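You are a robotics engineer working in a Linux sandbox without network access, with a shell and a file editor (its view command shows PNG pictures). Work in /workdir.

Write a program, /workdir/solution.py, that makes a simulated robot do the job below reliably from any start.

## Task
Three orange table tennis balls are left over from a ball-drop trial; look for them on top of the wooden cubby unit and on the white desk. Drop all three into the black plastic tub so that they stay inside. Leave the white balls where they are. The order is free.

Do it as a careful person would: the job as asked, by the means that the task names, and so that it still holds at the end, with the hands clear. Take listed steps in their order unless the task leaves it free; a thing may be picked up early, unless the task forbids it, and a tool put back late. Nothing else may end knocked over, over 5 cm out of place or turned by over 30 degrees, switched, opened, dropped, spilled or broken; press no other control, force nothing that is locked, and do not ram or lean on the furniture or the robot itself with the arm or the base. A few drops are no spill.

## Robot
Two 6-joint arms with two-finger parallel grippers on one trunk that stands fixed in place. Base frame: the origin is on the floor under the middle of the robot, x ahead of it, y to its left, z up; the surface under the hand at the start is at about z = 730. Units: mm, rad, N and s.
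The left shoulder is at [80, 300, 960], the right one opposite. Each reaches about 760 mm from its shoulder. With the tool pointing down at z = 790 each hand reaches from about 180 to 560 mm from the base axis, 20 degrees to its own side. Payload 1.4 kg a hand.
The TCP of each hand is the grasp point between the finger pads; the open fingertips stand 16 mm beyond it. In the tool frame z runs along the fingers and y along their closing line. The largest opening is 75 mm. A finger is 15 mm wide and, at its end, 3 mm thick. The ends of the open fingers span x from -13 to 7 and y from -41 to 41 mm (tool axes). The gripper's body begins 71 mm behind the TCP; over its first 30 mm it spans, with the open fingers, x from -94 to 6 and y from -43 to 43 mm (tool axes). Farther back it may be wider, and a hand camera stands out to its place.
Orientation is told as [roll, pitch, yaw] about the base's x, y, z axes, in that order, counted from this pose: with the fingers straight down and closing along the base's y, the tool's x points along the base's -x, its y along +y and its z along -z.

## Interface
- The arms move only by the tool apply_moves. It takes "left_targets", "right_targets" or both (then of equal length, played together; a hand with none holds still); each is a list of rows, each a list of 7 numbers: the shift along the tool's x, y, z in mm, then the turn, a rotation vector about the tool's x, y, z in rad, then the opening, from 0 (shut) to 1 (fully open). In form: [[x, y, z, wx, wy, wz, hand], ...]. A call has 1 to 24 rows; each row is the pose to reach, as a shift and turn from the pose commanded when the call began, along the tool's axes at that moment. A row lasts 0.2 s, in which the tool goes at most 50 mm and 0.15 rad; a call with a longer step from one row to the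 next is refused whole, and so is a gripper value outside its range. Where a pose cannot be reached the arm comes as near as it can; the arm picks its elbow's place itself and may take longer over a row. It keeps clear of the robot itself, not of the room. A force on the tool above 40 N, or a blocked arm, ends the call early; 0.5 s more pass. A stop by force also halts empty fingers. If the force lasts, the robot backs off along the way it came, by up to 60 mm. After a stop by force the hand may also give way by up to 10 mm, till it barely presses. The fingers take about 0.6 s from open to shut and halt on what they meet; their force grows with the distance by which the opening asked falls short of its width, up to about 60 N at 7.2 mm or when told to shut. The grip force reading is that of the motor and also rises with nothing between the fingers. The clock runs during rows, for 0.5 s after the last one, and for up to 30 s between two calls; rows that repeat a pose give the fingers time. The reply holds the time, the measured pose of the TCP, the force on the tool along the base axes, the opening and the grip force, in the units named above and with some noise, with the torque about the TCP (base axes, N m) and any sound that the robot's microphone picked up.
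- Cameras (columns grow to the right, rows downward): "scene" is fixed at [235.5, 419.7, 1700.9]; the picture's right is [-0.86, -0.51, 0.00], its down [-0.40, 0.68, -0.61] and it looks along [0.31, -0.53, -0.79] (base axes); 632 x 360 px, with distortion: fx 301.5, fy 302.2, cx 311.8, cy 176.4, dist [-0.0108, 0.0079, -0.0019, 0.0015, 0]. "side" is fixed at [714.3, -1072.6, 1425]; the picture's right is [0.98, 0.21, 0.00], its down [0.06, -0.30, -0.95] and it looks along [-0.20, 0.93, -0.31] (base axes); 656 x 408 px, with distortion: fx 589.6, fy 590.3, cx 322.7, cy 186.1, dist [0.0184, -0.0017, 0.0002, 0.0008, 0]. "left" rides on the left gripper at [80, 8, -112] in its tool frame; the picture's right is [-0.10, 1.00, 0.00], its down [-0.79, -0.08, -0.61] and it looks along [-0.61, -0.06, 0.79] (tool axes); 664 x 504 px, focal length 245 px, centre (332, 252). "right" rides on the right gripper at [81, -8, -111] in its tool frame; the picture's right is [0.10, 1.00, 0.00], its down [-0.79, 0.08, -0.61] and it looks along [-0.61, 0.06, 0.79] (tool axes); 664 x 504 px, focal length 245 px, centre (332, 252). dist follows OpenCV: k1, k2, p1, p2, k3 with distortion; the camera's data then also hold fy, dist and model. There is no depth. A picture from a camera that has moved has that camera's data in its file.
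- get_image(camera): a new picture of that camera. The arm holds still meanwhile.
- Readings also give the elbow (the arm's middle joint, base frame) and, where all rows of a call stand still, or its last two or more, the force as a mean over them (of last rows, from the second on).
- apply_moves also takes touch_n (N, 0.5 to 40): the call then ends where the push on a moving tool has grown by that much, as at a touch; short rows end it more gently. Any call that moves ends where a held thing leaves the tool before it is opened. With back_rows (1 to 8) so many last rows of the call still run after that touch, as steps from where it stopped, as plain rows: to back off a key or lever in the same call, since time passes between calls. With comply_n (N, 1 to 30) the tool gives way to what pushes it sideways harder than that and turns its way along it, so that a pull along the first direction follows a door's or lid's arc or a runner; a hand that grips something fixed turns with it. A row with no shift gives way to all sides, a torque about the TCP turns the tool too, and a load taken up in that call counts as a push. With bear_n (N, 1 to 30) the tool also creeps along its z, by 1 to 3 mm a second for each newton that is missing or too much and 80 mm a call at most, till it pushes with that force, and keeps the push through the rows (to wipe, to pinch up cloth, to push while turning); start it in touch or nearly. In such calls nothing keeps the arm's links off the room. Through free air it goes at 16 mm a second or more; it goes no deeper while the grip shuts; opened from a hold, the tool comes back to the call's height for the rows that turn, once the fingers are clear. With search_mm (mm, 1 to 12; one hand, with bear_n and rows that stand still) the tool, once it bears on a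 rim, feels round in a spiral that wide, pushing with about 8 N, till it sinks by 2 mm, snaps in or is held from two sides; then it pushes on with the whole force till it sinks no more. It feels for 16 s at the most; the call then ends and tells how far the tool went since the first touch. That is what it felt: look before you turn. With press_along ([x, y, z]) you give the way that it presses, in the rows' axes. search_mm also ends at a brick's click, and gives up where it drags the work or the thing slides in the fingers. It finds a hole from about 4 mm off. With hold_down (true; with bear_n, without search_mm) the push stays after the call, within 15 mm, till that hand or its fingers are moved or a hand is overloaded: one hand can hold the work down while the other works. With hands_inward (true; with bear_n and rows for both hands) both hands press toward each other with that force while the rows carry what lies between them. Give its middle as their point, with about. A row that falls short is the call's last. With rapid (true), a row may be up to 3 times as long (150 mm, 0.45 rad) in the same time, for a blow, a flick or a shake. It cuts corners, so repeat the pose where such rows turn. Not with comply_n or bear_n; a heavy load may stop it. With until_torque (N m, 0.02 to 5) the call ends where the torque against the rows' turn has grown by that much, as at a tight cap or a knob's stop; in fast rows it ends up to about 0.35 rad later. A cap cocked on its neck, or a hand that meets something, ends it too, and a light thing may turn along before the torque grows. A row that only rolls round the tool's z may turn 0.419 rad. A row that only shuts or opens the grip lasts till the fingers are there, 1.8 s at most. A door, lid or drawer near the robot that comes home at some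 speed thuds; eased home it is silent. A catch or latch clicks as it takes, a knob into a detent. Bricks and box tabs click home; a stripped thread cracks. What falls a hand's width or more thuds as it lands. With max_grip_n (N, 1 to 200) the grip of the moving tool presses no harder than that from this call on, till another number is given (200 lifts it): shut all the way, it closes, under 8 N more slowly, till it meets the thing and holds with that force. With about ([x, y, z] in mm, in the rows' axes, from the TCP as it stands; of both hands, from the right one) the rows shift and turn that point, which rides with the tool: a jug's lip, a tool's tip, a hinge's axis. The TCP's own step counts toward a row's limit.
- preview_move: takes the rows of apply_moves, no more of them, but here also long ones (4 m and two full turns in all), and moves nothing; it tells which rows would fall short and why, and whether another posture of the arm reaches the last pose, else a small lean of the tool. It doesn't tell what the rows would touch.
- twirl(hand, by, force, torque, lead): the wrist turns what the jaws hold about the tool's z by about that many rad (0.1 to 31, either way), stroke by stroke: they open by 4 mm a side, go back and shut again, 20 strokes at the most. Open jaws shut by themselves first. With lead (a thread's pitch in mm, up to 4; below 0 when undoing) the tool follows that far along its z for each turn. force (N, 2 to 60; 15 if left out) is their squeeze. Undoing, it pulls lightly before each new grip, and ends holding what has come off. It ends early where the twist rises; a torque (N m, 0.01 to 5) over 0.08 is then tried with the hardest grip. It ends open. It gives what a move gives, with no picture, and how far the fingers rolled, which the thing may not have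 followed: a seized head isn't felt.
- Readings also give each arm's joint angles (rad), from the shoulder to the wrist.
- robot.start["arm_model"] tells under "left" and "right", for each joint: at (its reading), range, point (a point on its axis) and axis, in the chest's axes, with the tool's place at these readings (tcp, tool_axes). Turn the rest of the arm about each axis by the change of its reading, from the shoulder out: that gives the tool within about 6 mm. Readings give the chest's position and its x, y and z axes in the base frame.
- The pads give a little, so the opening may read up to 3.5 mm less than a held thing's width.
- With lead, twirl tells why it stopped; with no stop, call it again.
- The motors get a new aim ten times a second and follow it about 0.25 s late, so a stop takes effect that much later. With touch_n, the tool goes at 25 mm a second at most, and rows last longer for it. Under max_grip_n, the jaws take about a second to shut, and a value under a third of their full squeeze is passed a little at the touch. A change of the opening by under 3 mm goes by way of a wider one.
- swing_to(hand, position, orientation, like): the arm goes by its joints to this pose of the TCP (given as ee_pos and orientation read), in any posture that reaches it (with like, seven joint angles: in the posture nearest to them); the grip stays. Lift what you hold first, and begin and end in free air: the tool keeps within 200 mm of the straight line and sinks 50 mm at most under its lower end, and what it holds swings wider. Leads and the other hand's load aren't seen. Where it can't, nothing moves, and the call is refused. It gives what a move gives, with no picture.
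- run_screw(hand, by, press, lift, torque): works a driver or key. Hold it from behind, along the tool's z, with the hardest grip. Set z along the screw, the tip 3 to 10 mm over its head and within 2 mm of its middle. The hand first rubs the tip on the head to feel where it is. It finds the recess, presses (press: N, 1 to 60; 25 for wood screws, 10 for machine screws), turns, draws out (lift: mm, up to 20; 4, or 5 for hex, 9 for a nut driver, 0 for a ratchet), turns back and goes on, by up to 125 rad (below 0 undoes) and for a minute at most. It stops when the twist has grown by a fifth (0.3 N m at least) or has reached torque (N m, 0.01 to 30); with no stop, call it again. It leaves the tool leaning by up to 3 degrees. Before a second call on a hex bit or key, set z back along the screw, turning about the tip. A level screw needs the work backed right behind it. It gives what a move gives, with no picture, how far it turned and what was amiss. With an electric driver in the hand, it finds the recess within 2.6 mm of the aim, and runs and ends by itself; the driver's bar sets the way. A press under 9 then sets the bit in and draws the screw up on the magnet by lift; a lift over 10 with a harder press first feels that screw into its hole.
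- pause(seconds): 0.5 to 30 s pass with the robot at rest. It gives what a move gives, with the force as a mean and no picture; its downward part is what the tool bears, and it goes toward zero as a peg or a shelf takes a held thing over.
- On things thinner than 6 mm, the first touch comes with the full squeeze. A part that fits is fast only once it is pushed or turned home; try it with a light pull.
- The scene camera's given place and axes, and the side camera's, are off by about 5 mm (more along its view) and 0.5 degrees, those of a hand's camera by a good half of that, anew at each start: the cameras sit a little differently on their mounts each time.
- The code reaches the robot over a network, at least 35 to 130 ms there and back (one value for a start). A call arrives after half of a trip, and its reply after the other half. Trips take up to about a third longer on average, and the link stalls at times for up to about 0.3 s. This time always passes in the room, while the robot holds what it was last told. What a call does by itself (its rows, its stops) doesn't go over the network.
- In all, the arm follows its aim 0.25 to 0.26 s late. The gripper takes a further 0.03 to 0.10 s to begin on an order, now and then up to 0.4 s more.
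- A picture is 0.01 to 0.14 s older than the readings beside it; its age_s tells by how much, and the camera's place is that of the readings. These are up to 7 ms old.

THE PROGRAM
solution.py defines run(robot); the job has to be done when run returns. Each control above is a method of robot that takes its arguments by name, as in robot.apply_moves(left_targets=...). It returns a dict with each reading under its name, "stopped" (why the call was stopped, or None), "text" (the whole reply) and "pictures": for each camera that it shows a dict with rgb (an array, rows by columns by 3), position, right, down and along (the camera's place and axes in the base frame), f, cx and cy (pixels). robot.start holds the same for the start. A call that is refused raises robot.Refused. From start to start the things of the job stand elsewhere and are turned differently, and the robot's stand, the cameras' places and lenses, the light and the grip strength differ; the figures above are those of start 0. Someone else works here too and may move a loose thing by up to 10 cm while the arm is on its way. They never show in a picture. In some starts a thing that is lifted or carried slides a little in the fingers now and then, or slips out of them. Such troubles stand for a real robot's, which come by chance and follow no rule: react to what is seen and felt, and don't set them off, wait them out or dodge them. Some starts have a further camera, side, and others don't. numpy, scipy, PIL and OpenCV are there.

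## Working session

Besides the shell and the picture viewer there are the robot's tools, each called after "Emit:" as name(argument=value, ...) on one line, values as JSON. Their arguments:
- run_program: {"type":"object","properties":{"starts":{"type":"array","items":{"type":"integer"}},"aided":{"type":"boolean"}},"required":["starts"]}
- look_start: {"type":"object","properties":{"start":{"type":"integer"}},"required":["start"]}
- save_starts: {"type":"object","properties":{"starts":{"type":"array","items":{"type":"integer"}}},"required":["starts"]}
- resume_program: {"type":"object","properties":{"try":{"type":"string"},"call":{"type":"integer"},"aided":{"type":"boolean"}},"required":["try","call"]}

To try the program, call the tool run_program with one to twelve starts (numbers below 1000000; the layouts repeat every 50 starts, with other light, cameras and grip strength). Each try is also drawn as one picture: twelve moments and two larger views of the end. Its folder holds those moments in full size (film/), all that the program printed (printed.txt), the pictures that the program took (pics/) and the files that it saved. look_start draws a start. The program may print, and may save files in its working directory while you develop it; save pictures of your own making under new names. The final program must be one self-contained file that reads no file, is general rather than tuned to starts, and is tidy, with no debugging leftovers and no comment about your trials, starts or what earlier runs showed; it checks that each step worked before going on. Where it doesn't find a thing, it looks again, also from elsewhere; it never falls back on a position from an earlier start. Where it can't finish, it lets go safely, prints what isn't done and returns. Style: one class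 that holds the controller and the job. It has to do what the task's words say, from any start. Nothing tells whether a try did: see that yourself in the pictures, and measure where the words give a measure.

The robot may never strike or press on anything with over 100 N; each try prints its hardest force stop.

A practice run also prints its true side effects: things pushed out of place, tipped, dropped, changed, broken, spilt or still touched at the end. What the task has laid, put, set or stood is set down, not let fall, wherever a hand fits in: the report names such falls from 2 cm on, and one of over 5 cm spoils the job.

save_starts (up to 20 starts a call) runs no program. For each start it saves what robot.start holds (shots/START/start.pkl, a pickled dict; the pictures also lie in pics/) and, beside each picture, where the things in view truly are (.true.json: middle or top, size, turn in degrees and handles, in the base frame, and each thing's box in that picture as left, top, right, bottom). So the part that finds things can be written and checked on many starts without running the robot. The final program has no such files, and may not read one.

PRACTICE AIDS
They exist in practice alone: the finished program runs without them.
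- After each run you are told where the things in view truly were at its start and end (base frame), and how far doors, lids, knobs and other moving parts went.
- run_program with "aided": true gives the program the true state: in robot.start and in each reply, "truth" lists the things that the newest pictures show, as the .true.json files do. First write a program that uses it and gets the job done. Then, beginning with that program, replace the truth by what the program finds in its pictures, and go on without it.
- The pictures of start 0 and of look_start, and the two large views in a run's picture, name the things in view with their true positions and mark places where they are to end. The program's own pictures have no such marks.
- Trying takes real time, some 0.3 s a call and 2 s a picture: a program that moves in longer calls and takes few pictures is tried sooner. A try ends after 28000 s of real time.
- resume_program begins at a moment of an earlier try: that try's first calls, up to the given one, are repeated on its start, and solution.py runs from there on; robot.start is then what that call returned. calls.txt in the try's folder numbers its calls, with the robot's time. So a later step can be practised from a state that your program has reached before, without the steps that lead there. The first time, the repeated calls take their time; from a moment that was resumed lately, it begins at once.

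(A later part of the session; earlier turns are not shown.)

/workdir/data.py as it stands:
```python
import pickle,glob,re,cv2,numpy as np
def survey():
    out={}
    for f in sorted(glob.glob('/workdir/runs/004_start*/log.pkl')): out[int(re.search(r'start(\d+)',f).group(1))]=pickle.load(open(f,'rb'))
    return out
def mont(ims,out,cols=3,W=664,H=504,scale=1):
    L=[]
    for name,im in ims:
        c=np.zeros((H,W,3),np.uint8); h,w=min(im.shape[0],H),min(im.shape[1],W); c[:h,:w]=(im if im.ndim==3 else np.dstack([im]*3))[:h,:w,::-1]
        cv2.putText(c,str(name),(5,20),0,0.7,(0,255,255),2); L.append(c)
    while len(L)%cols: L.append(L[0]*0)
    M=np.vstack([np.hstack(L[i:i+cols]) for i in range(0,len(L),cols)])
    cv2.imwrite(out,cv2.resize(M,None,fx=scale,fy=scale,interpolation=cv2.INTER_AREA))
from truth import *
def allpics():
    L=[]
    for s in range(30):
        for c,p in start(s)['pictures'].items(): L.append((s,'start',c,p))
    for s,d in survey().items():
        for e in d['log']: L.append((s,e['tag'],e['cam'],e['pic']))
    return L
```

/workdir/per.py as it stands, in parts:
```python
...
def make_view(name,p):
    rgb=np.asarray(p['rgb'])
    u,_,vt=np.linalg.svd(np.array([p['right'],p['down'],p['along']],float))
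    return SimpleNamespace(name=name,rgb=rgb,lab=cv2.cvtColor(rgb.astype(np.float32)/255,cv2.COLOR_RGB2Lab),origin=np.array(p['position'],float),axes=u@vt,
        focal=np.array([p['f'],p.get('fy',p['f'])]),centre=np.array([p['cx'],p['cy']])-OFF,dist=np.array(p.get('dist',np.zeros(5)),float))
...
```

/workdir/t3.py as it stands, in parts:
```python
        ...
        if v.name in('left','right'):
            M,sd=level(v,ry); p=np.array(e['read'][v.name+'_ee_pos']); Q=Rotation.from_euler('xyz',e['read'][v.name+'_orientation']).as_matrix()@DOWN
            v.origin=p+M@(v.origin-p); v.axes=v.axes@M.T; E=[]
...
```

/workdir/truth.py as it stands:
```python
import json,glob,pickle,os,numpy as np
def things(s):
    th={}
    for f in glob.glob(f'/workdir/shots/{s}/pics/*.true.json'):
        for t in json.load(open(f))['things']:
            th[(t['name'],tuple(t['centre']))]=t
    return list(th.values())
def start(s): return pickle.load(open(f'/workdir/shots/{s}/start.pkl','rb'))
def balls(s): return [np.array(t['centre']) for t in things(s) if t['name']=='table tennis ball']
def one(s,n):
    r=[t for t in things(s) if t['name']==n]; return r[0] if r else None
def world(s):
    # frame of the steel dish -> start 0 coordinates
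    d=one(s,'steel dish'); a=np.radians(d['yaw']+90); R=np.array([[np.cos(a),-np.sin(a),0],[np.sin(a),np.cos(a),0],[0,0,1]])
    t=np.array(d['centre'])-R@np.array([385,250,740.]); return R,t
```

View /workdir/tmp/a.png

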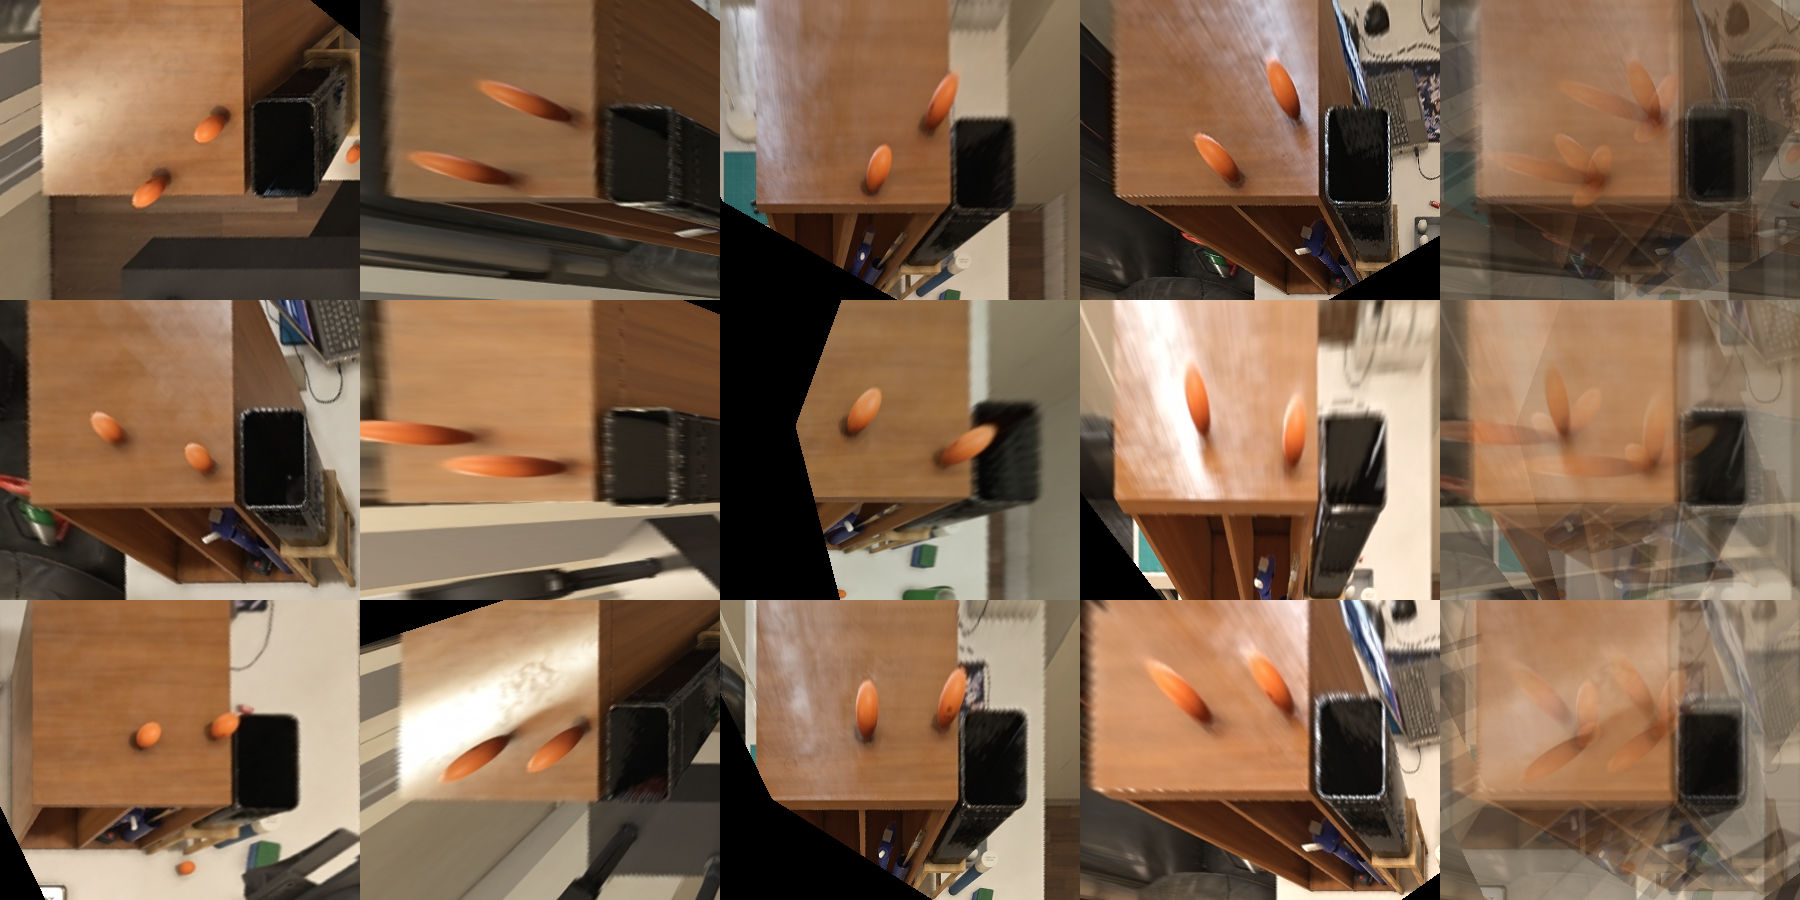

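```bash
mkdir -p /workdir/src; cd /workdir; cat > src/1_head.py <<'E'
"""Drop the three orange table tennis balls into the black tub.

The cameras give a model of the place: balls, cubby unit, tub and what else
stands on the desk. Every grasp, carry and release is planned against that
model, and each grasp is aimed with the hand's own camera.
Units are mm and rad; places are in the robot's base frame.
"""

import itertools
from types import SimpleNamespace

import cv2
import numpy as np
from scipy import ndimage
from scipy.spatial.transform import Rotation

HANDS = ("left", "right")
SIDE = {"left": 1.0, "right": -1.0}
UP = np.array([0.0, 0.0, 1.0])

# The things of the job.
BALL_COUNT = 3
BALL_RADIUS = 20.0
DESK_Z = 730.0
TUB_RIM = np.array([102.0, 68.0])  # half length and half width
TUB_FOOT = np.array([87.0, 53.0])
TUB_DEPTH = 136.0
TUB_CORNER = 22.0
TUB_WALL = 12.0

# The arm. A posture is [yaw, slope of the upper arm, slope of the forearm,
# tilt of the wrist from straight down, its sideways swing, roll of the tool].
TOOL_DOWN = np.diag([-1.0, 1.0, -1.0])
WRIST_LINK = 74.0
WRIST_TO_TCP = np.array([43.2, 0.0, 166.5])
LEAST_BEND = 0.15  # of the elbow, when the arm is stretched
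WRIST_FOLD = 1.72  # between forearm and hand
STAND = (np.array([-140.0, -420.0, 0.0]), np.array([140.0, 420.0, 865.0]))
FULL_OPENING = 75.0
GRIP_FORCE = 15.0

# The grid in which things standing on the desk are mapped.
GRID_START = np.array([160.0, -620.0, DESK_Z + 5])
GRID_SHAPE = (66, 125, 30)
GRID_STEP = 10.0
CLUTTER_HEIGHT = 190.0


def unit(v):
    return v / np.linalg.norm(v, axis=-1, keepdims=True)


def turn(axis, angle):
    """Rotation matrices about "x", "y" or "z", for angles of any shape."""
    angle = np.asarray(angle, float)
    flat = Rotation.from_euler(axis, angle.reshape(-1, 1)).as_matrix()
    return flat.reshape(angle.shape + (3, 3))


def grid(*axes):
    """All combinations of the given values, one to a row."""
    return np.stack(np.meshgrid(*axes, indexing="ij"), -1).reshape(-1, len(axes))


def box_distance(excess):
    """Signed distance to a box, from how far a point lies beyond each pair of faces."""
    outside = np.linalg.norm(np.maximum(excess, 0), axis=-1)
    return outside + np.minimum(excess.max(-1), 0)


class BallDrop:
    """The controller of both arms, and the job."""

    def __init__(self, robot):
        self.robot = robot
        self.reading = robot.start
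        self.fixed_cameras = [c for c in robot.start["pictures"] if c not in HANDS]

        chest = np.array(robot.start["chest position"], float)
        self.hub = {}
        for hand in HANDS:
            joints = np.array(robot.start["arm_model"][hand]["point"], float) + chest
            self.hub[hand] = np.append(joints[0, :2], joints[1, 2])
        self.shoulder_offset = np.linalg.norm((joints[1] - joints[0])[:2])
        self.upper_arm = np.linalg.norm(joints[3] - joints[1])
        self.forearm = np.linalg.norm(joints[4] - joints[3])

        # How each hand truly lies against its readings: a turn in the tool's
        # axes and a shift. The hand cameras tell both.
        self.twist = {hand: np.eye(3) for hand in HANDS}
        self.shift = {hand: np.zeros(3) for hand in HANDS}
        self.aim = {hand: self.posture_now(hand) for hand in HANDS}
        self.opening = {hand: FULL_OPENING for hand in HANDS}

        self.room_axes = None
        self.balls = []
        self.cubby = None
        self.tub = None
        self.clutter = None
        self.dropped = 0

E
cat > src/2_kin.py <<'E'
    # ---------------------------------------------------------------- kinematics

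    def linkage(self, hand, posture):
        """Joint places and tool pose that the motors have at these postures."""
        yaw, upper, fore, tilt, swing, roll = np.moveaxis(np.asarray(posture, float), -1, 0)
        plane = turn("z", yaw)
        shoulder = self.hub[hand] + self.shoulder_offset * plane[..., 0]
        elbow = shoulder + self.upper_arm * (plane @ turn("y", -upper))[..., 0]
        pivot = elbow + self.forearm * (plane @ turn("y", -fore))[..., 0]
        link = plane @ turn("y", -tilt) @ TOOL_DOWN
        wrist = pivot + WRIST_LINK * link[..., 2]
        axes = link @ turn("x", swing) @ turn("z", roll)
        return SimpleNamespace(shoulder=shoulder, elbow=elbow, pivot=pivot, axes=axes,
                               motor=wrist - 62 * link[..., 0], tcp=wrist + axes @ WRIST_TO_TCP)

    def pose_at(self, hand, posture):
        """The true place and axes of the tool at these postures."""
        arm = self.linkage(hand, posture)
        return arm.tcp + self.shift[hand], arm.axes @ self.twist[hand]

    def solve(self, hand, tcp, axes):
        """Postures for true tool poses, and the reach to spare (below 0: not possible)."""
        axes = axes @ self.twist[hand].T
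        wrist = tcp - self.shift[hand] - axes @ WRIST_TO_TCP - self.hub[hand]
        yaw = np.arctan2(wrist[..., 1], wrist[..., 0])
        plane = turn("z", yaw)
        tilt = np.arctan2((axes[..., 2] * plane[..., 0]).sum(-1), -axes[..., 2, 2])
        rest = np.swapaxes(plane @ turn("y", -tilt) @ TOOL_DOWN, -1, -2) @ axes
        swing = np.arctan2(-rest[..., 1, 2], rest[..., 2, 2])
        roll = np.arctan2(-rest[..., 0, 1], rest[..., 0, 0])

        out = np.linalg.norm(wrist[..., :2], axis=-1) - self.shoulder_offset - WRIST_LINK * np.sin(tilt)
        rise = wrist[..., 2] + WRIST_LINK * np.cos(tilt)
        span = np.hypot(out, rise)
        a, b = self.upper_arm, self.forearm
        bend = np.arccos(np.clip((span ** 2 - a * a - b * b) / (2 * a * b), -1, np.cos(LEAST_BEND)))
        upper = np.arctan2(rise, out) + np.arctan2(b * np.sin(bend), a + b * np.cos(bend))
        posture = np.stack([yaw, upper, upper - bend, tilt, swing, roll], -1)
        spare = np.sqrt(a * a + b * b + 2 * a * b * np.cos(LEAST_BEND)) - span
        return posture, np.where(self.within_limits(posture), spare, -100.0)

    @staticmethod
    def within_limits(posture):
        yaw, upper, fore, tilt, swing, roll = np.moveaxis(posture, -1, 0)
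        bend, fold = upper - fore, fore - tilt + np.pi / 2
        return ((bend > LEAST_BEND - 1e-6) & (bend < 2.4) & (np.abs(yaw) < 1.4) & (upper < 2.2)
                & (fold < WRIST_FOLD) & (fold > -1.2) & (np.abs(swing) < 1.3) & (np.abs(roll) < 1.88))

    @staticmethod
    def attitude(heading, tilt, roll=0.0):
        """Tool axes with the fingers tilted from straight down toward a heading."""
        return turn("z", heading) @ turn("y", -np.asarray(tilt)) @ TOOL_DOWN @ turn("z", roll)

    def pose_read(self, hand):
        axes = Rotation.from_euler("xyz", self.reading[hand + "_orientation"]).as_matrix() @ TOOL_DOWN
        return np.array(self.reading[hand + "_ee_pos"], float), axes

    def pose_now(self, hand):
        tcp, axes = self.pose_read(hand)
        return tcp + self.shift[hand], axes @ self.twist[hand]

    def posture_now(self, hand):
        return self.solve(hand, *self.pose_now(hand))[0]

    @staticmethod
    def hand_shape(hand, opening):
        """Spheres that outline the hand in tool axes: x, y, z, radius, room wanted."""
        rows = []
        for side in (-1, 1):
            for z, thick, front in ((15, 3, -8), (-5, 9, -22), (-30, 17, -45), (-52, 25, -92), (-70, 25, -92)):
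                for x in np.linspace(6.5, front, 2 + abs(front) // 30):
                    rows.append((x, side * (opening / 2 + thick), z, 0, 1 if z > -10 else 4))
        rows += [(x, y, -86, 20, 4) for x in (-14, -44, -74) for y in (-23, 23)]
        rows += [(-43, 0, z, 31, 12) for z in (-110, -140, -170, -200)]
        lens, along = np.array([80, 8 * SIDE[hand], -112]), np.array([-0.61, -0.06 * SIDE[hand], 0.79])
        right = unit(np.array([-0.1 * SIDE[hand], 1, 0]))
        for i, j, k in itertools.product((-10, 10), (-10, 10), (-22, -2)):
            rows.append((*(lens + i * right + j * np.cross(along, right) + k * along), 0, 5))
        rows += [(x, 8 * SIDE[hand], -122, 5, 5) for x in (10, 30, 50, 70)]
        return np.array(rows, float)

    def body(self, hand, posture, opening, held=None):
        """Spheres that outline hand, arm and a held ball: centres, radii, room wanted."""
        arm = self.linkage(hand, posture)
        shape = self.hand_shape(hand, opening)
        if held is not None:
            shape = np.vstack([shape, [*held, BALL_RADIUS, 6]])
        axes = np.swapaxes(arm.axes @ self.twist[hand], -1, -2)
        links = [arm.motor] + [arm.pivot + k * (arm.elbow - arm.pivot) for k in np.linspace(0, 1, 6)]
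        links += [arm.elbow + k * (arm.shoulder - arm.elbow) for k in (0.2, 0.4, 0.6)]
        centres = np.concatenate([arm.tcp[..., None, :] + shape[:, :3] @ axes, np.stack(links, -2)], -2)
        return (centres + self.shift[hand], np.append(shape[:, 3], [44.0] * len(links)),
                np.append(shape[:, 4], [12.0] * len(links)))

E
cat > src/3_cam.py <<'E'
    # ------------------------------------------------------------------- cameras

    def look(self, camera):
        return self.make_view(camera, self.robot.get_image(camera=camera)["pictures"][camera])

    def make_view(self, camera, picture):
        """A picture with its true camera pose, the robot's outline and the balls in it."""
        rgb = np.ascontiguousarray(picture["rgb"], np.uint8)
        u, _, vt = np.linalg.svd(np.array([picture[k] for k in ("right", "down", "along")], float))
        view = SimpleNamespace(
            camera=camera, rgb=rgb, lab=cv2.cvtColor(rgb.astype(np.float32) / 255, cv2.COLOR_RGB2Lab),
            origin=np.array(picture["position"], float), axes=u @ vt,
            focal=np.array([picture["f"], picture.get("fy", picture["f"])], float),
            centre=np.array([picture["cx"], picture["cy"]], float) - 0.5,
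            distortion=np.array(picture.get("dist", np.zeros(5)), float))
        if camera in HANDS:
            tcp, axes = self.pose_read(camera)
            self.swivel(view, axes @ self.twist[camera] @ axes.T, tcp)
            view.origin += self.shift[camera]
        view.robot = self.robot_outline(view)
        if camera in HANDS and self.room_axes is not None:
            self.level(view)
        view.sightings = self.spot_balls(view)
        return view

    @staticmethod
    def swivel(view, rotation, about):
        view.origin = about + rotation @ (view.origin - about)
        view.axes = view.axes @ rotation.T

    @staticmethod
    def distort(view, flat):
        k1, k2, p1, p2, k3 = view.distortion
        x, y = flat[..., 0], flat[..., 1]
        r2 = np.minimum(x * x + y * y, 4)
        gain = 1 + r2 * (k1 + r2 * (k2 + r2 * k3))
        return np.stack([x * gain + 2 * p1 * x * y + p2 * (r2 + 2 * x * x),
                         y * gain + 2 * p2 * x * y + p1 * (r2 + 2 * y * y)], -1)

    def project(self, view, points):
        local = (points - view.origin) @ view.axes.T
        flat = np.clip(local[..., :2] / np.maximum(local[..., 2:], 1e-6), -5, 5)
        return self.distort(view, flat) * view.focal + view.centre

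    def rays(self, view, pixels):
        flat = wanted = (pixels - view.centre) / view.focal
        for _ in range(4):
            flat = flat + wanted - self.distort(view, flat)
        return unit(np.concatenate([flat, np.ones_like(flat[..., :1])], -1) @ view.axes)

    @staticmethod
    def sample(image, pixels):
        """Image values at these pixels; NaN outside the picture."""
        where = [pixels[..., 1], pixels[..., 0]]
        layers = [ndimage.map_coordinates(layer, where, order=1, cval=np.nan)
                  for layer in np.moveaxis(np.atleast_3d(image), -1, 0)]
        return np.stack(layers, -1) if image.ndim == 3 else layers[0]

    def robot_outline(self, view):
        """The pixels that the arms may cover."""
        mask = np.zeros(view.rgb.shape[:2], np.uint8)
        for hand in HANDS:
            centres, radii, _ = self.body(hand, self.posture_now(hand), self.reading[hand + "_width"])
            depths = (centres - view.origin) @ view.axes[2]
            radii = np.maximum(radii, 8) + (4 if hand == view.camera else 12)
            for pixel, radius, depth in zip(self.project(view, centres), radii, depths):
                if depth > radius + 20:
                    cv2.circle(mask, tuple(map(int, pixel)), int(radius * view.focal[0] / depth), 1, -1)
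        return mask > 0

    def straight_edges(self, view):
        """For each straight edge: the normal of its plane of sight, its middle ray, its length."""
        found = cv2.createLineSegmentDetector().detect(cv2.cvtColor(view.rgb, cv2.COLOR_RGB2GRAY))[0]
        ends = np.zeros((0, 2, 2)) if found is None else found.reshape(-1, 2, 2)
        length = np.linalg.norm(ends[:, 0] - ends[:, 1], axis=1)
        keep = (length > 15) & (self.sample(view.robot.astype(np.float32), ends.mean(1)) < 0.5)
        rays = self.rays(view, ends[keep])
        return unit(np.cross(rays[:, 0], rays[:, 1])), unit(rays.sum(1)), length[keep]

    @staticmethod
    def edge_misfit(normals, middles, directions):
        """The angle by which each edge misses each of three directions."""
        return normals @ directions.T / np.sqrt(np.maximum(1 - (middles @ directions.T) ** 2, 0.02))

    def edge_agreement(self, edges, directions, tolerance):
        misfit = np.abs(self.edge_misfit(edges[0], edges[1], directions)).min(1)
        return (edges[2] * np.exp(-0.5 * (misfit / tolerance) ** 2)).sum()

    def find_room_axes(self, views):
        """The directions in which the edges of walls and furniture run."""
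        edges = [np.concatenate(part) for part in zip(*map(self.straight_edges, views))]
        choices = np.swapaxes(turn("z", np.radians(np.arange(-45, 45, 0.25))), 1, 2)
        self.room_axes = max(choices, key=lambda axes: self.edge_agreement(edges, axes, 0.015))

    def level(self, view):
        """Turn a hand's view till the room's edges run true, and learn the hand's twist from it."""
        hand, edges = view.camera, self.straight_edges(view)
        normals, middles, length = edges
        if length.sum() < 800:
            return
        rotation, doubt = np.eye(3), 0.005
        if np.allclose(self.twist[hand], np.eye(3)):
            guesses = grid(*[np.radians(np.arange(-9, 9.1, 1.5))] * 3)
            choices = Rotation.from_rotvec(guesses).as_matrix()
            scores = [self.edge_agreement(edges, self.room_axes @ c, 0.022) for c in choices]
            rotation, doubt = choices[np.argmax(scores * np.exp(-(guesses ** 2).sum(1) / 0.2))], 0.1
        for tolerance in (0.02, 0.015, 0.01, 0.008, 0.006, 0.005, 0.005):
            directions = self.room_axes @ rotation
            misfits = self.edge_misfit(normals, middles, directions)
            nearest = np.abs(misfits).argmin(1)
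            misfit, along = misfits[np.arange(len(nearest)), nearest], directions[nearest]
            slope = np.cross(normals, along) / np.sqrt(np.maximum(1 - (middles * along).sum(1) ** 2, 0.02))[:, None]
            spread = tolerance + 0.3 / length
            weight = np.exp(-0.5 * (misfit / (1.5 * spread)) ** 2) / spread ** 2
            step = np.linalg.solve(slope.T @ (slope * weight[:, None]) + np.eye(3) / doubt ** 2,
                                   slope.T @ (weight * misfit) + Rotation.from_matrix(rotation).as_rotvec() / doubt ** 2)
            rotation = Rotation.from_rotvec(-step).as_matrix() @ rotation
        tcp, axes = self.pose_now(hand)
        self.swivel(view, rotation, tcp)
        self.twist[hand] = self.twist[hand] @ axes.T @ rotation @ axes

    # --------------------------------------------------------------------- balls

    def ring_colours(self, view, ray, radii):
        """Colours on circles round a ray: one row a direction, one column a radius."""
        across = unit(np.cross(ray, view.axes[1]))
        angle = np.linspace(0, 2 * np.pi, 72, endpoint=False)
        circle, plane = np.stack([np.cos(angle), np.sin(angle)], 1), np.stack([across, np.cross(ray, across)])
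        points = view.origin + ray + radii[:, None] * (circle @ plane)[:, None]
        return self.sample(view.lab, self.project(view, points)), circle, plane

    def fit_outline(self, view, ray, size):
        """Fit a ball's outline; size is the tangent of the angle that its radius fills."""
        pixel = 1 / view.focal[0]
        for span in (0.45, 0.25):
            step = max(0.35 * pixel, size / 80)
            half = int(max(span * size, 2.5 * pixel) / step) + 1
            offsets = np.arange(-half - 2, half + 3) * step
            colours, circle, plane = self.ring_colours(view, ray, size + offsets)
            change, offsets = np.nan_to_num(colours[:, 4:] - colours[:, :-4]), offsets[2:-2]
            change[..., 1] = np.minimum(change[..., 1], 0)
            edge = np.linalg.norm(change * [0.6, 1.4, 0.5], axis=-1)
            edge /= edge.max(1, keepdims=True) + 3

            model = np.c_[circle, np.ones(len(circle))]
            guesses = grid(*[np.linspace(-0.7, 0.7, 15) * half] * 3)
            columns = np.rint(guesses @ model.T).astype(int) + 3 * half
            votes = np.pad(edge, ((0, 0), (2 * half, 2 * half)))[np.arange(len(circle)), columns]
            fit = guesses[votes.sum(1).argmax()] * step
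            for band in (1.5, 1, 1):
                width = band * max(0.8 * pixel, 0.03 * size)
                weight = edge ** 3 * np.exp(-0.5 * ((offsets - (model @ fit)[:, None]) / width) ** 2)
                total = weight.sum(1) + 1e-9
                trust = np.sqrt(np.minimum(total / np.median(total), 1))
                fit = np.linalg.lstsq(model * trust[:, None], trust * (weight @ offsets) / total, rcond=None)[0]
            ray, size = unit(ray + fit[:2] @ plane), max(size + fit[2], pixel)
        return ray, size + 0.25 * pixel

    def is_orange_ball(self, view, ray, size):
        colours = self.ring_colours(view, ray, size * np.array([0.3, 0.55, 0.75, 1.3, 1.45]))[0]
        colours = colours[~np.isnan(colours).any((1, 2))]
        if len(colours) < 30:
            return False
        _, red, yellow = np.median(colours[:, :3], (0, 1))
        stands_out = colours[:, 1:3, 1].mean(1) - colours[:, 3:, 1].mean(1) > 0.12 * red
        filled = colours[:, :3, 1] > 0.6 * red
        return red > 22 and 0.85 < yellow / red < 2 and stands_out.mean() > 0.7 and filled.mean() > 0.8

    def spot_balls(self, view):
        """The orange balls in a view, each as its ray and its distance by apparent size."""
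        red = cv2.GaussianBlur(view.lab[..., 1], (0, 0), 1.0)
        red[view.lab[..., 2] < 0.6 * red] = 0
        found, tried = [], []
        for level in range(17, 62, 3):
            patches = cv2.findContours((red > level).astype(np.uint8), cv2.RETR_EXTERNAL, cv2.CHAIN_APPROX_NONE)[0]
            for patch in patches:
                area = cv2.contourArea(patch)
                if not 16 < area < 20000 or area < 0.42 * np.pi * cv2.minEnclosingCircle(patch)[1] ** 2:
                    continue
                rim = self.rays(view, patch[:, 0])
                ray = unit(rim.mean(0))
                size = np.percentile(np.linalg.norm(rim - ray, axis=1), 70) + 0.5 / view.focal[0]
                if any(np.linalg.norm(ray - r) < 0.3 * s and abs(size / s - 1) < 0.2 for r, s in tried):
                    continue
                tried.append((ray, size))
                ray, size = self.fit_outline(view, ray, size)
                if all(np.linalg.norm(ray - r) > s for r, s in found) and self.is_orange_ball(view, ray, size):
                    found.append((ray, size))
        return [(ray, BALL_RADIUS * np.hypot(1, size) / size) for ray, size in found]

    def locate_balls(self, views):
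        """Join the sightings of several views into balls: place, weight matrix, who saw it."""
        balls = []
        for view in views:
            for ray, distance in view.sightings:
                place = view.origin + distance * ray
                if not (140 < place[0] < 1150 and abs(place[1]) < 800 and DESK_Z - 90 < place[2] < 1300):
                    continue
                along = np.outer(ray, ray)
                spread = (np.eye(3) - along) * (4 + 0.006 * distance) ** 2 + along * (4 + 0.07 * distance) ** 2
                balls.append(SimpleNamespace(place=place, weight=np.linalg.inv(spread), seen=[(view, ray)]))

        def gap(pair):
            one, other = (balls[i] for i in pair)
            if any(a is b for a, _ in one.seen for b, _ in other.seen):
                return np.inf
            between = one.place - other.place
            return between @ np.linalg.solve(np.linalg.inv(one.weight) + np.linalg.inv(other.weight), between)

        while len(balls) > 1:
            pair = min(itertools.combinations(range(len(balls)), 2), key=gap)
            if gap(pair) > 16:
                break
            other, one = balls.pop(pair[1]), balls[pair[0]]
            weight = one.weight + other.weight
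            one.place = np.linalg.solve(weight, one.weight @ one.place + other.weight @ other.place)
            one.weight, one.seen = weight, one.seen + other.seen
        return sorted(balls, key=lambda ball: -len(ball.seen))

    @staticmethod
    def align(views, balls):
        """Shift each view so that it sees these balls where they are taken to be."""
        for view in views:
            misses = [np.cross(ray, np.cross(ball.place - view.origin, ray))
                      for ball in balls for other, ray in ball.seen if other is view]
            if misses:
                view.origin = view.origin + np.mean(misses, 0)

E
cat > src/4_world.py <<'E'
    # ----------------------------------------------------------------- furniture

    def without_robot(self, view, image):
        """The image with NaN where an arm or a ball may be in the way."""
        hidden = view.robot.astype(np.uint8)
        for ray, distance in view.sightings:
            pixel = self.project(view, view.origin + ray)
            radius = 1.2 * BALL_RADIUS * view.focal[0] / (distance * (ray @ view.axes[2]) ** 2)
            cv2.circle(hidden, tuple(map(int, pixel)), int(radius) + 1, 1, -1)
        image = image.astype(np.float32)
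        image[hidden > 0] = np.nan
        return image

    def find_cubby(self, views, balls):
        """The top on which these balls lie: out from them, the first edge that all views agree on."""
        middle = np.mean(balls, 0) - BALL_RADIUS * UP
        colours = [self.without_robot(view, view.lab) for view in views]
        steps = np.arange(-9, 600, 3.0)

        def first_edge(outward, across, band):
            points = middle + steps[:, None, None] * outward + np.linspace(*band, 15)[:, None] * across
            total, count = np.zeros(len(steps) - 4), np.zeros(len(steps) - 4)
            for view, lab in zip(views, colours):
                strip = np.ma.masked_invalid(self.sample(lab, self.project(view, points)))
                change = np.ma.median(strip[4:] - strip[:-4], axis=1).filled(0)
                change = np.linalg.norm(change * [0.6, 1, 1], axis=1)
                valid = (strip[4:] - strip[:-4])[..., 0].count(1) >= 6
                total, count = total + valid * change / (change + 5), count + valid
            strength = total / (count + 0.3)
            rising = np.flatnonzero(strength > 0.42)
            if not len(rising):
                return steps[-1], 0.0
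            peak = rising[0] + strength[rising[0]:rising[0] + 5].argmax()
            return steps[peak + 2], strength[peak]

        def outline(axes, bands):
            edges = np.array([[first_edge(sign * axes[i], axes[1 - i], bands[1 - i]) for i in (0, 1)]
                              for sign in (-1, 1)])
            return SimpleNamespace(middle=middle, axes=axes, low=-edges[0, :, 0], high=edges[1, :, 0],
                                   score=edges[..., 1].sum())

        cubby = outline(self.room_axes, [(-50, 50)] * 2)
        if cubby.score < 1.8:
            turned = [outline(turn("z", yaw) @ self.room_axes, [(-50, 50)] * 2)
                      for yaw in np.radians(np.arange(-44, 46, 4))]
            cubby = max([cubby] + turned, key=lambda option: option.score)
        cubby = outline(cubby.axes, np.clip(np.stack([cubby.low + 10, cubby.high - 10], 1), -130, 130))
        return cubby if cubby.score > 1.0 and (cubby.high - cubby.low).min() > 150 else None

    def darkness(self, view):
        """1 where the view is as black as the tub, 0 where it is not, NaN where it is hidden."""
        bright = np.percentile(view.lab[..., 0], 85)
        value = view.lab[..., 0] + np.maximum(np.linalg.norm(view.lab[..., 1:], axis=-1) - 5, 0)
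        return self.without_robot(view, np.clip((0.55 - value / bright) / 0.3, 0, 1))

    def tub_contrast(self, views, darkness, centre, yaw):
        """How well a tub with its rim's middle at this place matches the dark outlines."""
        corner = np.array([[1, 0], [0.71, 0.71], [0, 1]])
        signs = grid([-1, 1], [-1, 1])[:, None]
        rings = [np.c_[(signs * (half - TUB_CORNER + TUB_CORNER * corner)).reshape(-1, 2), [z] * 12]
                 for half, z in ((TUB_RIM, 0), (TUB_RIM, -10), (TUB_FOOT, -TUB_DEPTH))]
        points = centre + np.vstack(rings) @ turn("z", yaw).T
        total = 0.0
        for view, dark in zip(views, darkness):
            depth = (points - view.origin) @ view.axes[2]
            if depth.min() < 30:
                continue
            pixels = self.project(view, points)
            order = cv2.convexHull(pixels.astype(np.float32), returnPoints=False)[:, 0]
            order = np.append(order, order[0])
            run = np.append(0, np.cumsum(np.linalg.norm(np.diff(pixels[order], axis=0), axis=1)))
            where = np.linspace(0, run[-1], 64, endpoint=False)
            rim = np.stack([np.interp(where, run, pixels[order, k]) for k in (0, 1)], 1)
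            tangent = np.roll(rim, -1, 0) - np.roll(rim, 1, 0)
            normal = np.stack([tangent[:, 1], -tangent[:, 0]], 1) / (np.linalg.norm(tangent, axis=1)[:, None] + 1e-6)
            offsets = np.array([3, 7, 13, -3, -7, -13]) * view.focal[0] / depth.mean()
            values = self.sample(dark, rim + offsets[:, None, None] * normal)
            upper = np.interp(where, run, order < 24)
            total += np.nansum((values[3:] - values[:3]) * (0.4 + 0.6 * upper)) / (3 * len(rim))
        return total / len(views)

    def fit_tub(self, views, darkness, centre, yaw, free_height):
        """Climb from a guess to the tub pose that matches best."""
        def score(x):
            return self.tub_contrast(views, darkness, x[:3], x[3] / 100)

        best = np.append(centre, 100 * yaw)
        top = score(best)
        moves = [sign * row for row in np.eye(4)[[0, 1, 3, 2][:3 + free_height]] for sign in (-1, 1)]
        for step in (12, 6, 3, 1.5):
            for _ in range(15):
                value, index = max((score(best + step * move), i) for i, move in enumerate(moves))
                if value <= top:
                    break
                top, best = value, best + step * moves[index]
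        return SimpleNamespace(centre=best[:3], yaw=best[3] / 100, score=top)

    def find_tub(self, views):
        """Sweep down for places that are black in every view, and fit the tub's outline there."""
        darkness = [self.darkness(view) for view in views]
        xs, ys = np.arange(200, 1000, 12.0), np.arange(-650, 650, 12.0)
        fits = []
        for z in np.arange(1150, DESK_Z + TUB_DEPTH - 20, -20.0):
            points = grid(xs, ys, [z])
            seen = np.array([self.sample(dark, self.project(view, points)) for view, dark in zip(views, darkness)])
            solid = np.nan_to_num(seen, nan=1.0).min(0) * (np.isfinite(seen).sum(0) >= 2)
            fill = ndimage.uniform_filter(solid.reshape(len(xs), len(ys)), 9).ravel()
            if fill.max() > 0.6 and len(fits) < 5:
                centre = points[fill > fill.max() - 0.05]
                centre = centre[np.linalg.norm(centre - points[fill.argmax()], axis=1) < 120].mean(0)
                yaw = max(np.radians(np.arange(0, 180, 15)),
                          key=lambda angle: self.tub_contrast(views, darkness, centre, angle))
                fits.append(self.fit_tub(views, darkness, centre, yaw, True))
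        tub = max(fits, key=lambda fit: fit.score, default=None)
        return tub if tub and tub.score > 0.2 else None

    def desk_pixels(self, view, floor):
        """Where a view shows the bare white desk."""
        colours = self.sample(self.without_robot(view, view.lab), self.project(view, floor))
        colours = colours[(colours[:, 0] > 45) & (np.linalg.norm(colours[:, 1:], axis=1) < 25)]
        if len(colours) < 50:
            return np.zeros(view.robot.shape, np.float32)
        white, lab = np.median(colours, 0), cv2.GaussianBlur(view.lab, (0, 0), 0.8)
        bare = (lab[..., 0] > 0.55 * white[0]) & (np.linalg.norm(lab[..., 1:] - white[1:], axis=-1) < 10)
        bare &= ~view.robot & (np.hypot(*np.gradient(lab[..., 0])) < 3)
        labels = ndimage.label(ndimage.binary_opening(bare))[0]
        return ((np.bincount(labels.ravel()) > 1200)[labels] & (labels > 0)).astype(np.float32)

    def map_clutter(self, views):
        """Distances to what stands on the desk: a place is free if some view sees the desk through it."""
        points = GRID_START + GRID_STEP * grid(*map(np.arange, GRID_SHAPE)).reshape(GRID_SHAPE + (3,))
        floor = points[:, :, 0]
        free = points[..., 2] > DESK_Z + CLUTTER_HEIGHT
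        for view in views:
            free |= self.sample(self.desk_pixels(view, floor.reshape(-1, 3)), self.project(view, points)) > 0.5
        desk = np.zeros(GRID_SHAPE[:2], np.uint8)
        if free[..., 0].any():
            cv2.fillConvexPoly(desk, cv2.convexHull(cv2.findNonZero(free[..., 0].astype(np.uint8))), 1)
        solid = ~np.logical_or.accumulate(free, axis=2)
        solid &= (ndimage.binary_erosion(desk, iterations=2) & solid[..., 1])[..., None]
        for ball in self.balls:
            solid[np.linalg.norm(floor - ball, axis=-1) < 2.2 * BALL_RADIUS] = False
        solid |= np.roll(solid, 1, axis=2)
        self.clutter = GRID_STEP * (ndimage.distance_transform_edt(~solid) - ndimage.distance_transform_edt(solid))

E
cat > offline.py <<'E'
import types,sys,glob,importlib
def load():
    src=''.join(open(f).read() for f in sorted(glob.glob('/workdir/src/[0-9]_*.py'))); m=types.ModuleType('sol'); exec(compile(src,'sol','exec'),m.__dict__); return m
E
cat > t4.py <<'E'
from data import *; from offline import *; import time
S=load(); from scipy import ndimage
tiles=[]; noside=len(sys.argv)>1; keep={}
for s,d in survey().items():
    t0=time.time()
    j=S.BallDrop(types.SimpleNamespace(start=d['start'])); R,t=world(s)
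    fx=[c for c in j.fixed_cameras if not(noside and c=='side')]
    F=[j.make_view(c,d['start']['pictures'][c]) for c in fx]; j.find_room_axes(F); V={}
    V0=[j.make_view(c,d['start']['pictures'][c]) for c in S.HANDS]
    for e in d['log']:
        if noside and e['cam']=='side': continue
        j.reading=e['read']; V[e['tag'],e['cam']]=j.make_view(e['cam'],e['pic'])
    top=[v for k,v in V.items() if k[0]=='high']; allv=top+[V['low','left'],V['low','right']]+V0
    B=j.locate_balls(allv); T=balls(s)
    o=' '.join(f"{len(b.seen)}:{(b.place-min(T,key=lambda x:np.linalg.norm(x-b.place))).round().astype(int)}" for b in B)
    B=[b for b in B if len(b.seen)>1]; hi=[b for b in B if b.place[2]>950]; j.align(top,hi); j.balls=[b.place for b in B]
    c=j.find_cubby(top,[b.place for b in hi]); tub=j.find_tub(top); tt=one(s,'plastic tub')
    cs=np.array([(c.middle+np.array([a,b,0])@c.axes-t)@R for a in(c.low[0],c.high[0]) for b in(c.low[1],c.high[1])])
    j.map_clutter(allv+F)
    print(s,o,'| cubby',cs.min(0).round(),cs.max(0).round()[:2],round(c.score,2),'| tub',(tub.centre-tt['centre']-[0,0,68]).round(),round((np.degrees(tub.yaw)-tt['yaw'])%180-90),round(tub.score,2),round(time.time()-t0,1))
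    H=(j.clutter<0).sum(2)[::-1,::-1]; im=cv2.applyColorMap((H*12).clip(0,255).astype(np.uint8),cv2.COLORMAP_JET); tiles.append((s,cv2.resize(im,None,fx=4,fy=4,interpolation=0)[:,:,::-1]))
    j.cubby,j.tub=c,tub; keep[s]={k:v for k,v in j.__dict__.items() if k!='robot'}
mont(tiles,'tmp/a.png',cols=3,W=504,H=268); pickle.dump(keep,open('tmp/worlds.pkl','wb'))
E
python3 t4.py
```

```text
0 5:[-1 -1  4] 4:[2 6 6] 4:[0 7 6] | cubby [ 547.  -52. 1032.] [1082.  358.] 2.81 | tub [ 0. 17.  3.] 0 0.43 3.9
1 5:[ 0  1 -5] 4:[ 9  1 -3] 4:[ 6  3 -4] | cubby [ 556.  -56. 1023.] [1090.  352.] 2.71 | tub [12. 10. -5.] -3 0.42 3.1
17 4:[6 2 0] 4:[ 5  1 -2] 3:[6 3 1] | cubby [ 554.  -50. 1027.] [1088.  352.] 2.78 | tub [ 4. 11.  0.] 3 0.33 3.0
2 5:[2 0 2] 4:[2 1 4] 4:[1 1 4] | cubby [ 553.  -55. 1030.] [1075.  347.] 2.85 | tub [ 3. 11.  1.] 0 0.35 2.8
20 4:[-1 -5  4] 4:[ 0 -5  4] 4:[-1 -2  5] | cubby [ 546.  -61. 1030.] [1077.  344.] 2.69 | tub [-3.  5.  3.] 5 0.34 3.0
25 5:[2 0 5] 4:[ 0  2 12] 3:[-2  3 10] | cubby [ 547.  -53. 1037.] [1083.  351.] 2.33 | tub [-1.  6.  4.] -4 0.33 3.0
28 7:[-1  1  6] 5:[-1 -3  7] 4:[-2 -1  8] 1:[520 204 -94] | cubby [ 545.  -56. 1033.] [1075.  354.] 2.67 | tub [-6.  6.  2.] 0 0.4 3.1
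3 6:[0 2 2] 4:[-1  4  3] 4:[-1  4  2] | cubby [ 546.  -51. 1029.] [1074.  351.] 2.74 | tub [-0. 17.  0.] 3 0.36 2.9
4 6:[-2 -3  4] 4:[ 0 -3  4] 4:[ 1 -3  5] | cubby [ 550.  -60. 1030.] [1081.  345.] 2.84 | tub [2. 8. 2.] 0 0.39 3.2
5 5:[-1  2  0] 4:[-2  3  2] 4:[-3  2  0] | cubby [ 545.  -53. 1027.] [1076.  346.] 2.72 | tub [ 4. 13. -4.] 4 0.22 2.9
8 4:[1 0 6] 4:[ 0 -1  6] 4:[1 1 1] | cubby [ 548.   -5. 1032.] [1076.  343.] 2.43 | tub [ 2. 10.  1.] 0 0.39 2.9Traceback (most recent call last):
  File "/workdir/t4.py", line 20, in <module>
    print(s,o,'| cubby',cs.min(0).round(),cs.max(0).round()[:2],round(c.score,2),'| tub',(tub.centre-tt['centre']-[0,0,68]).round(),round((np.degrees(tub.yaw)-tt['yaw'])%180-90),round(tub.score,2),round(time.time()-t0,1))
                                                                                          ^^^^^^^^^^
AttributeError: 'NoneType' object has no attribute 'centre'
```

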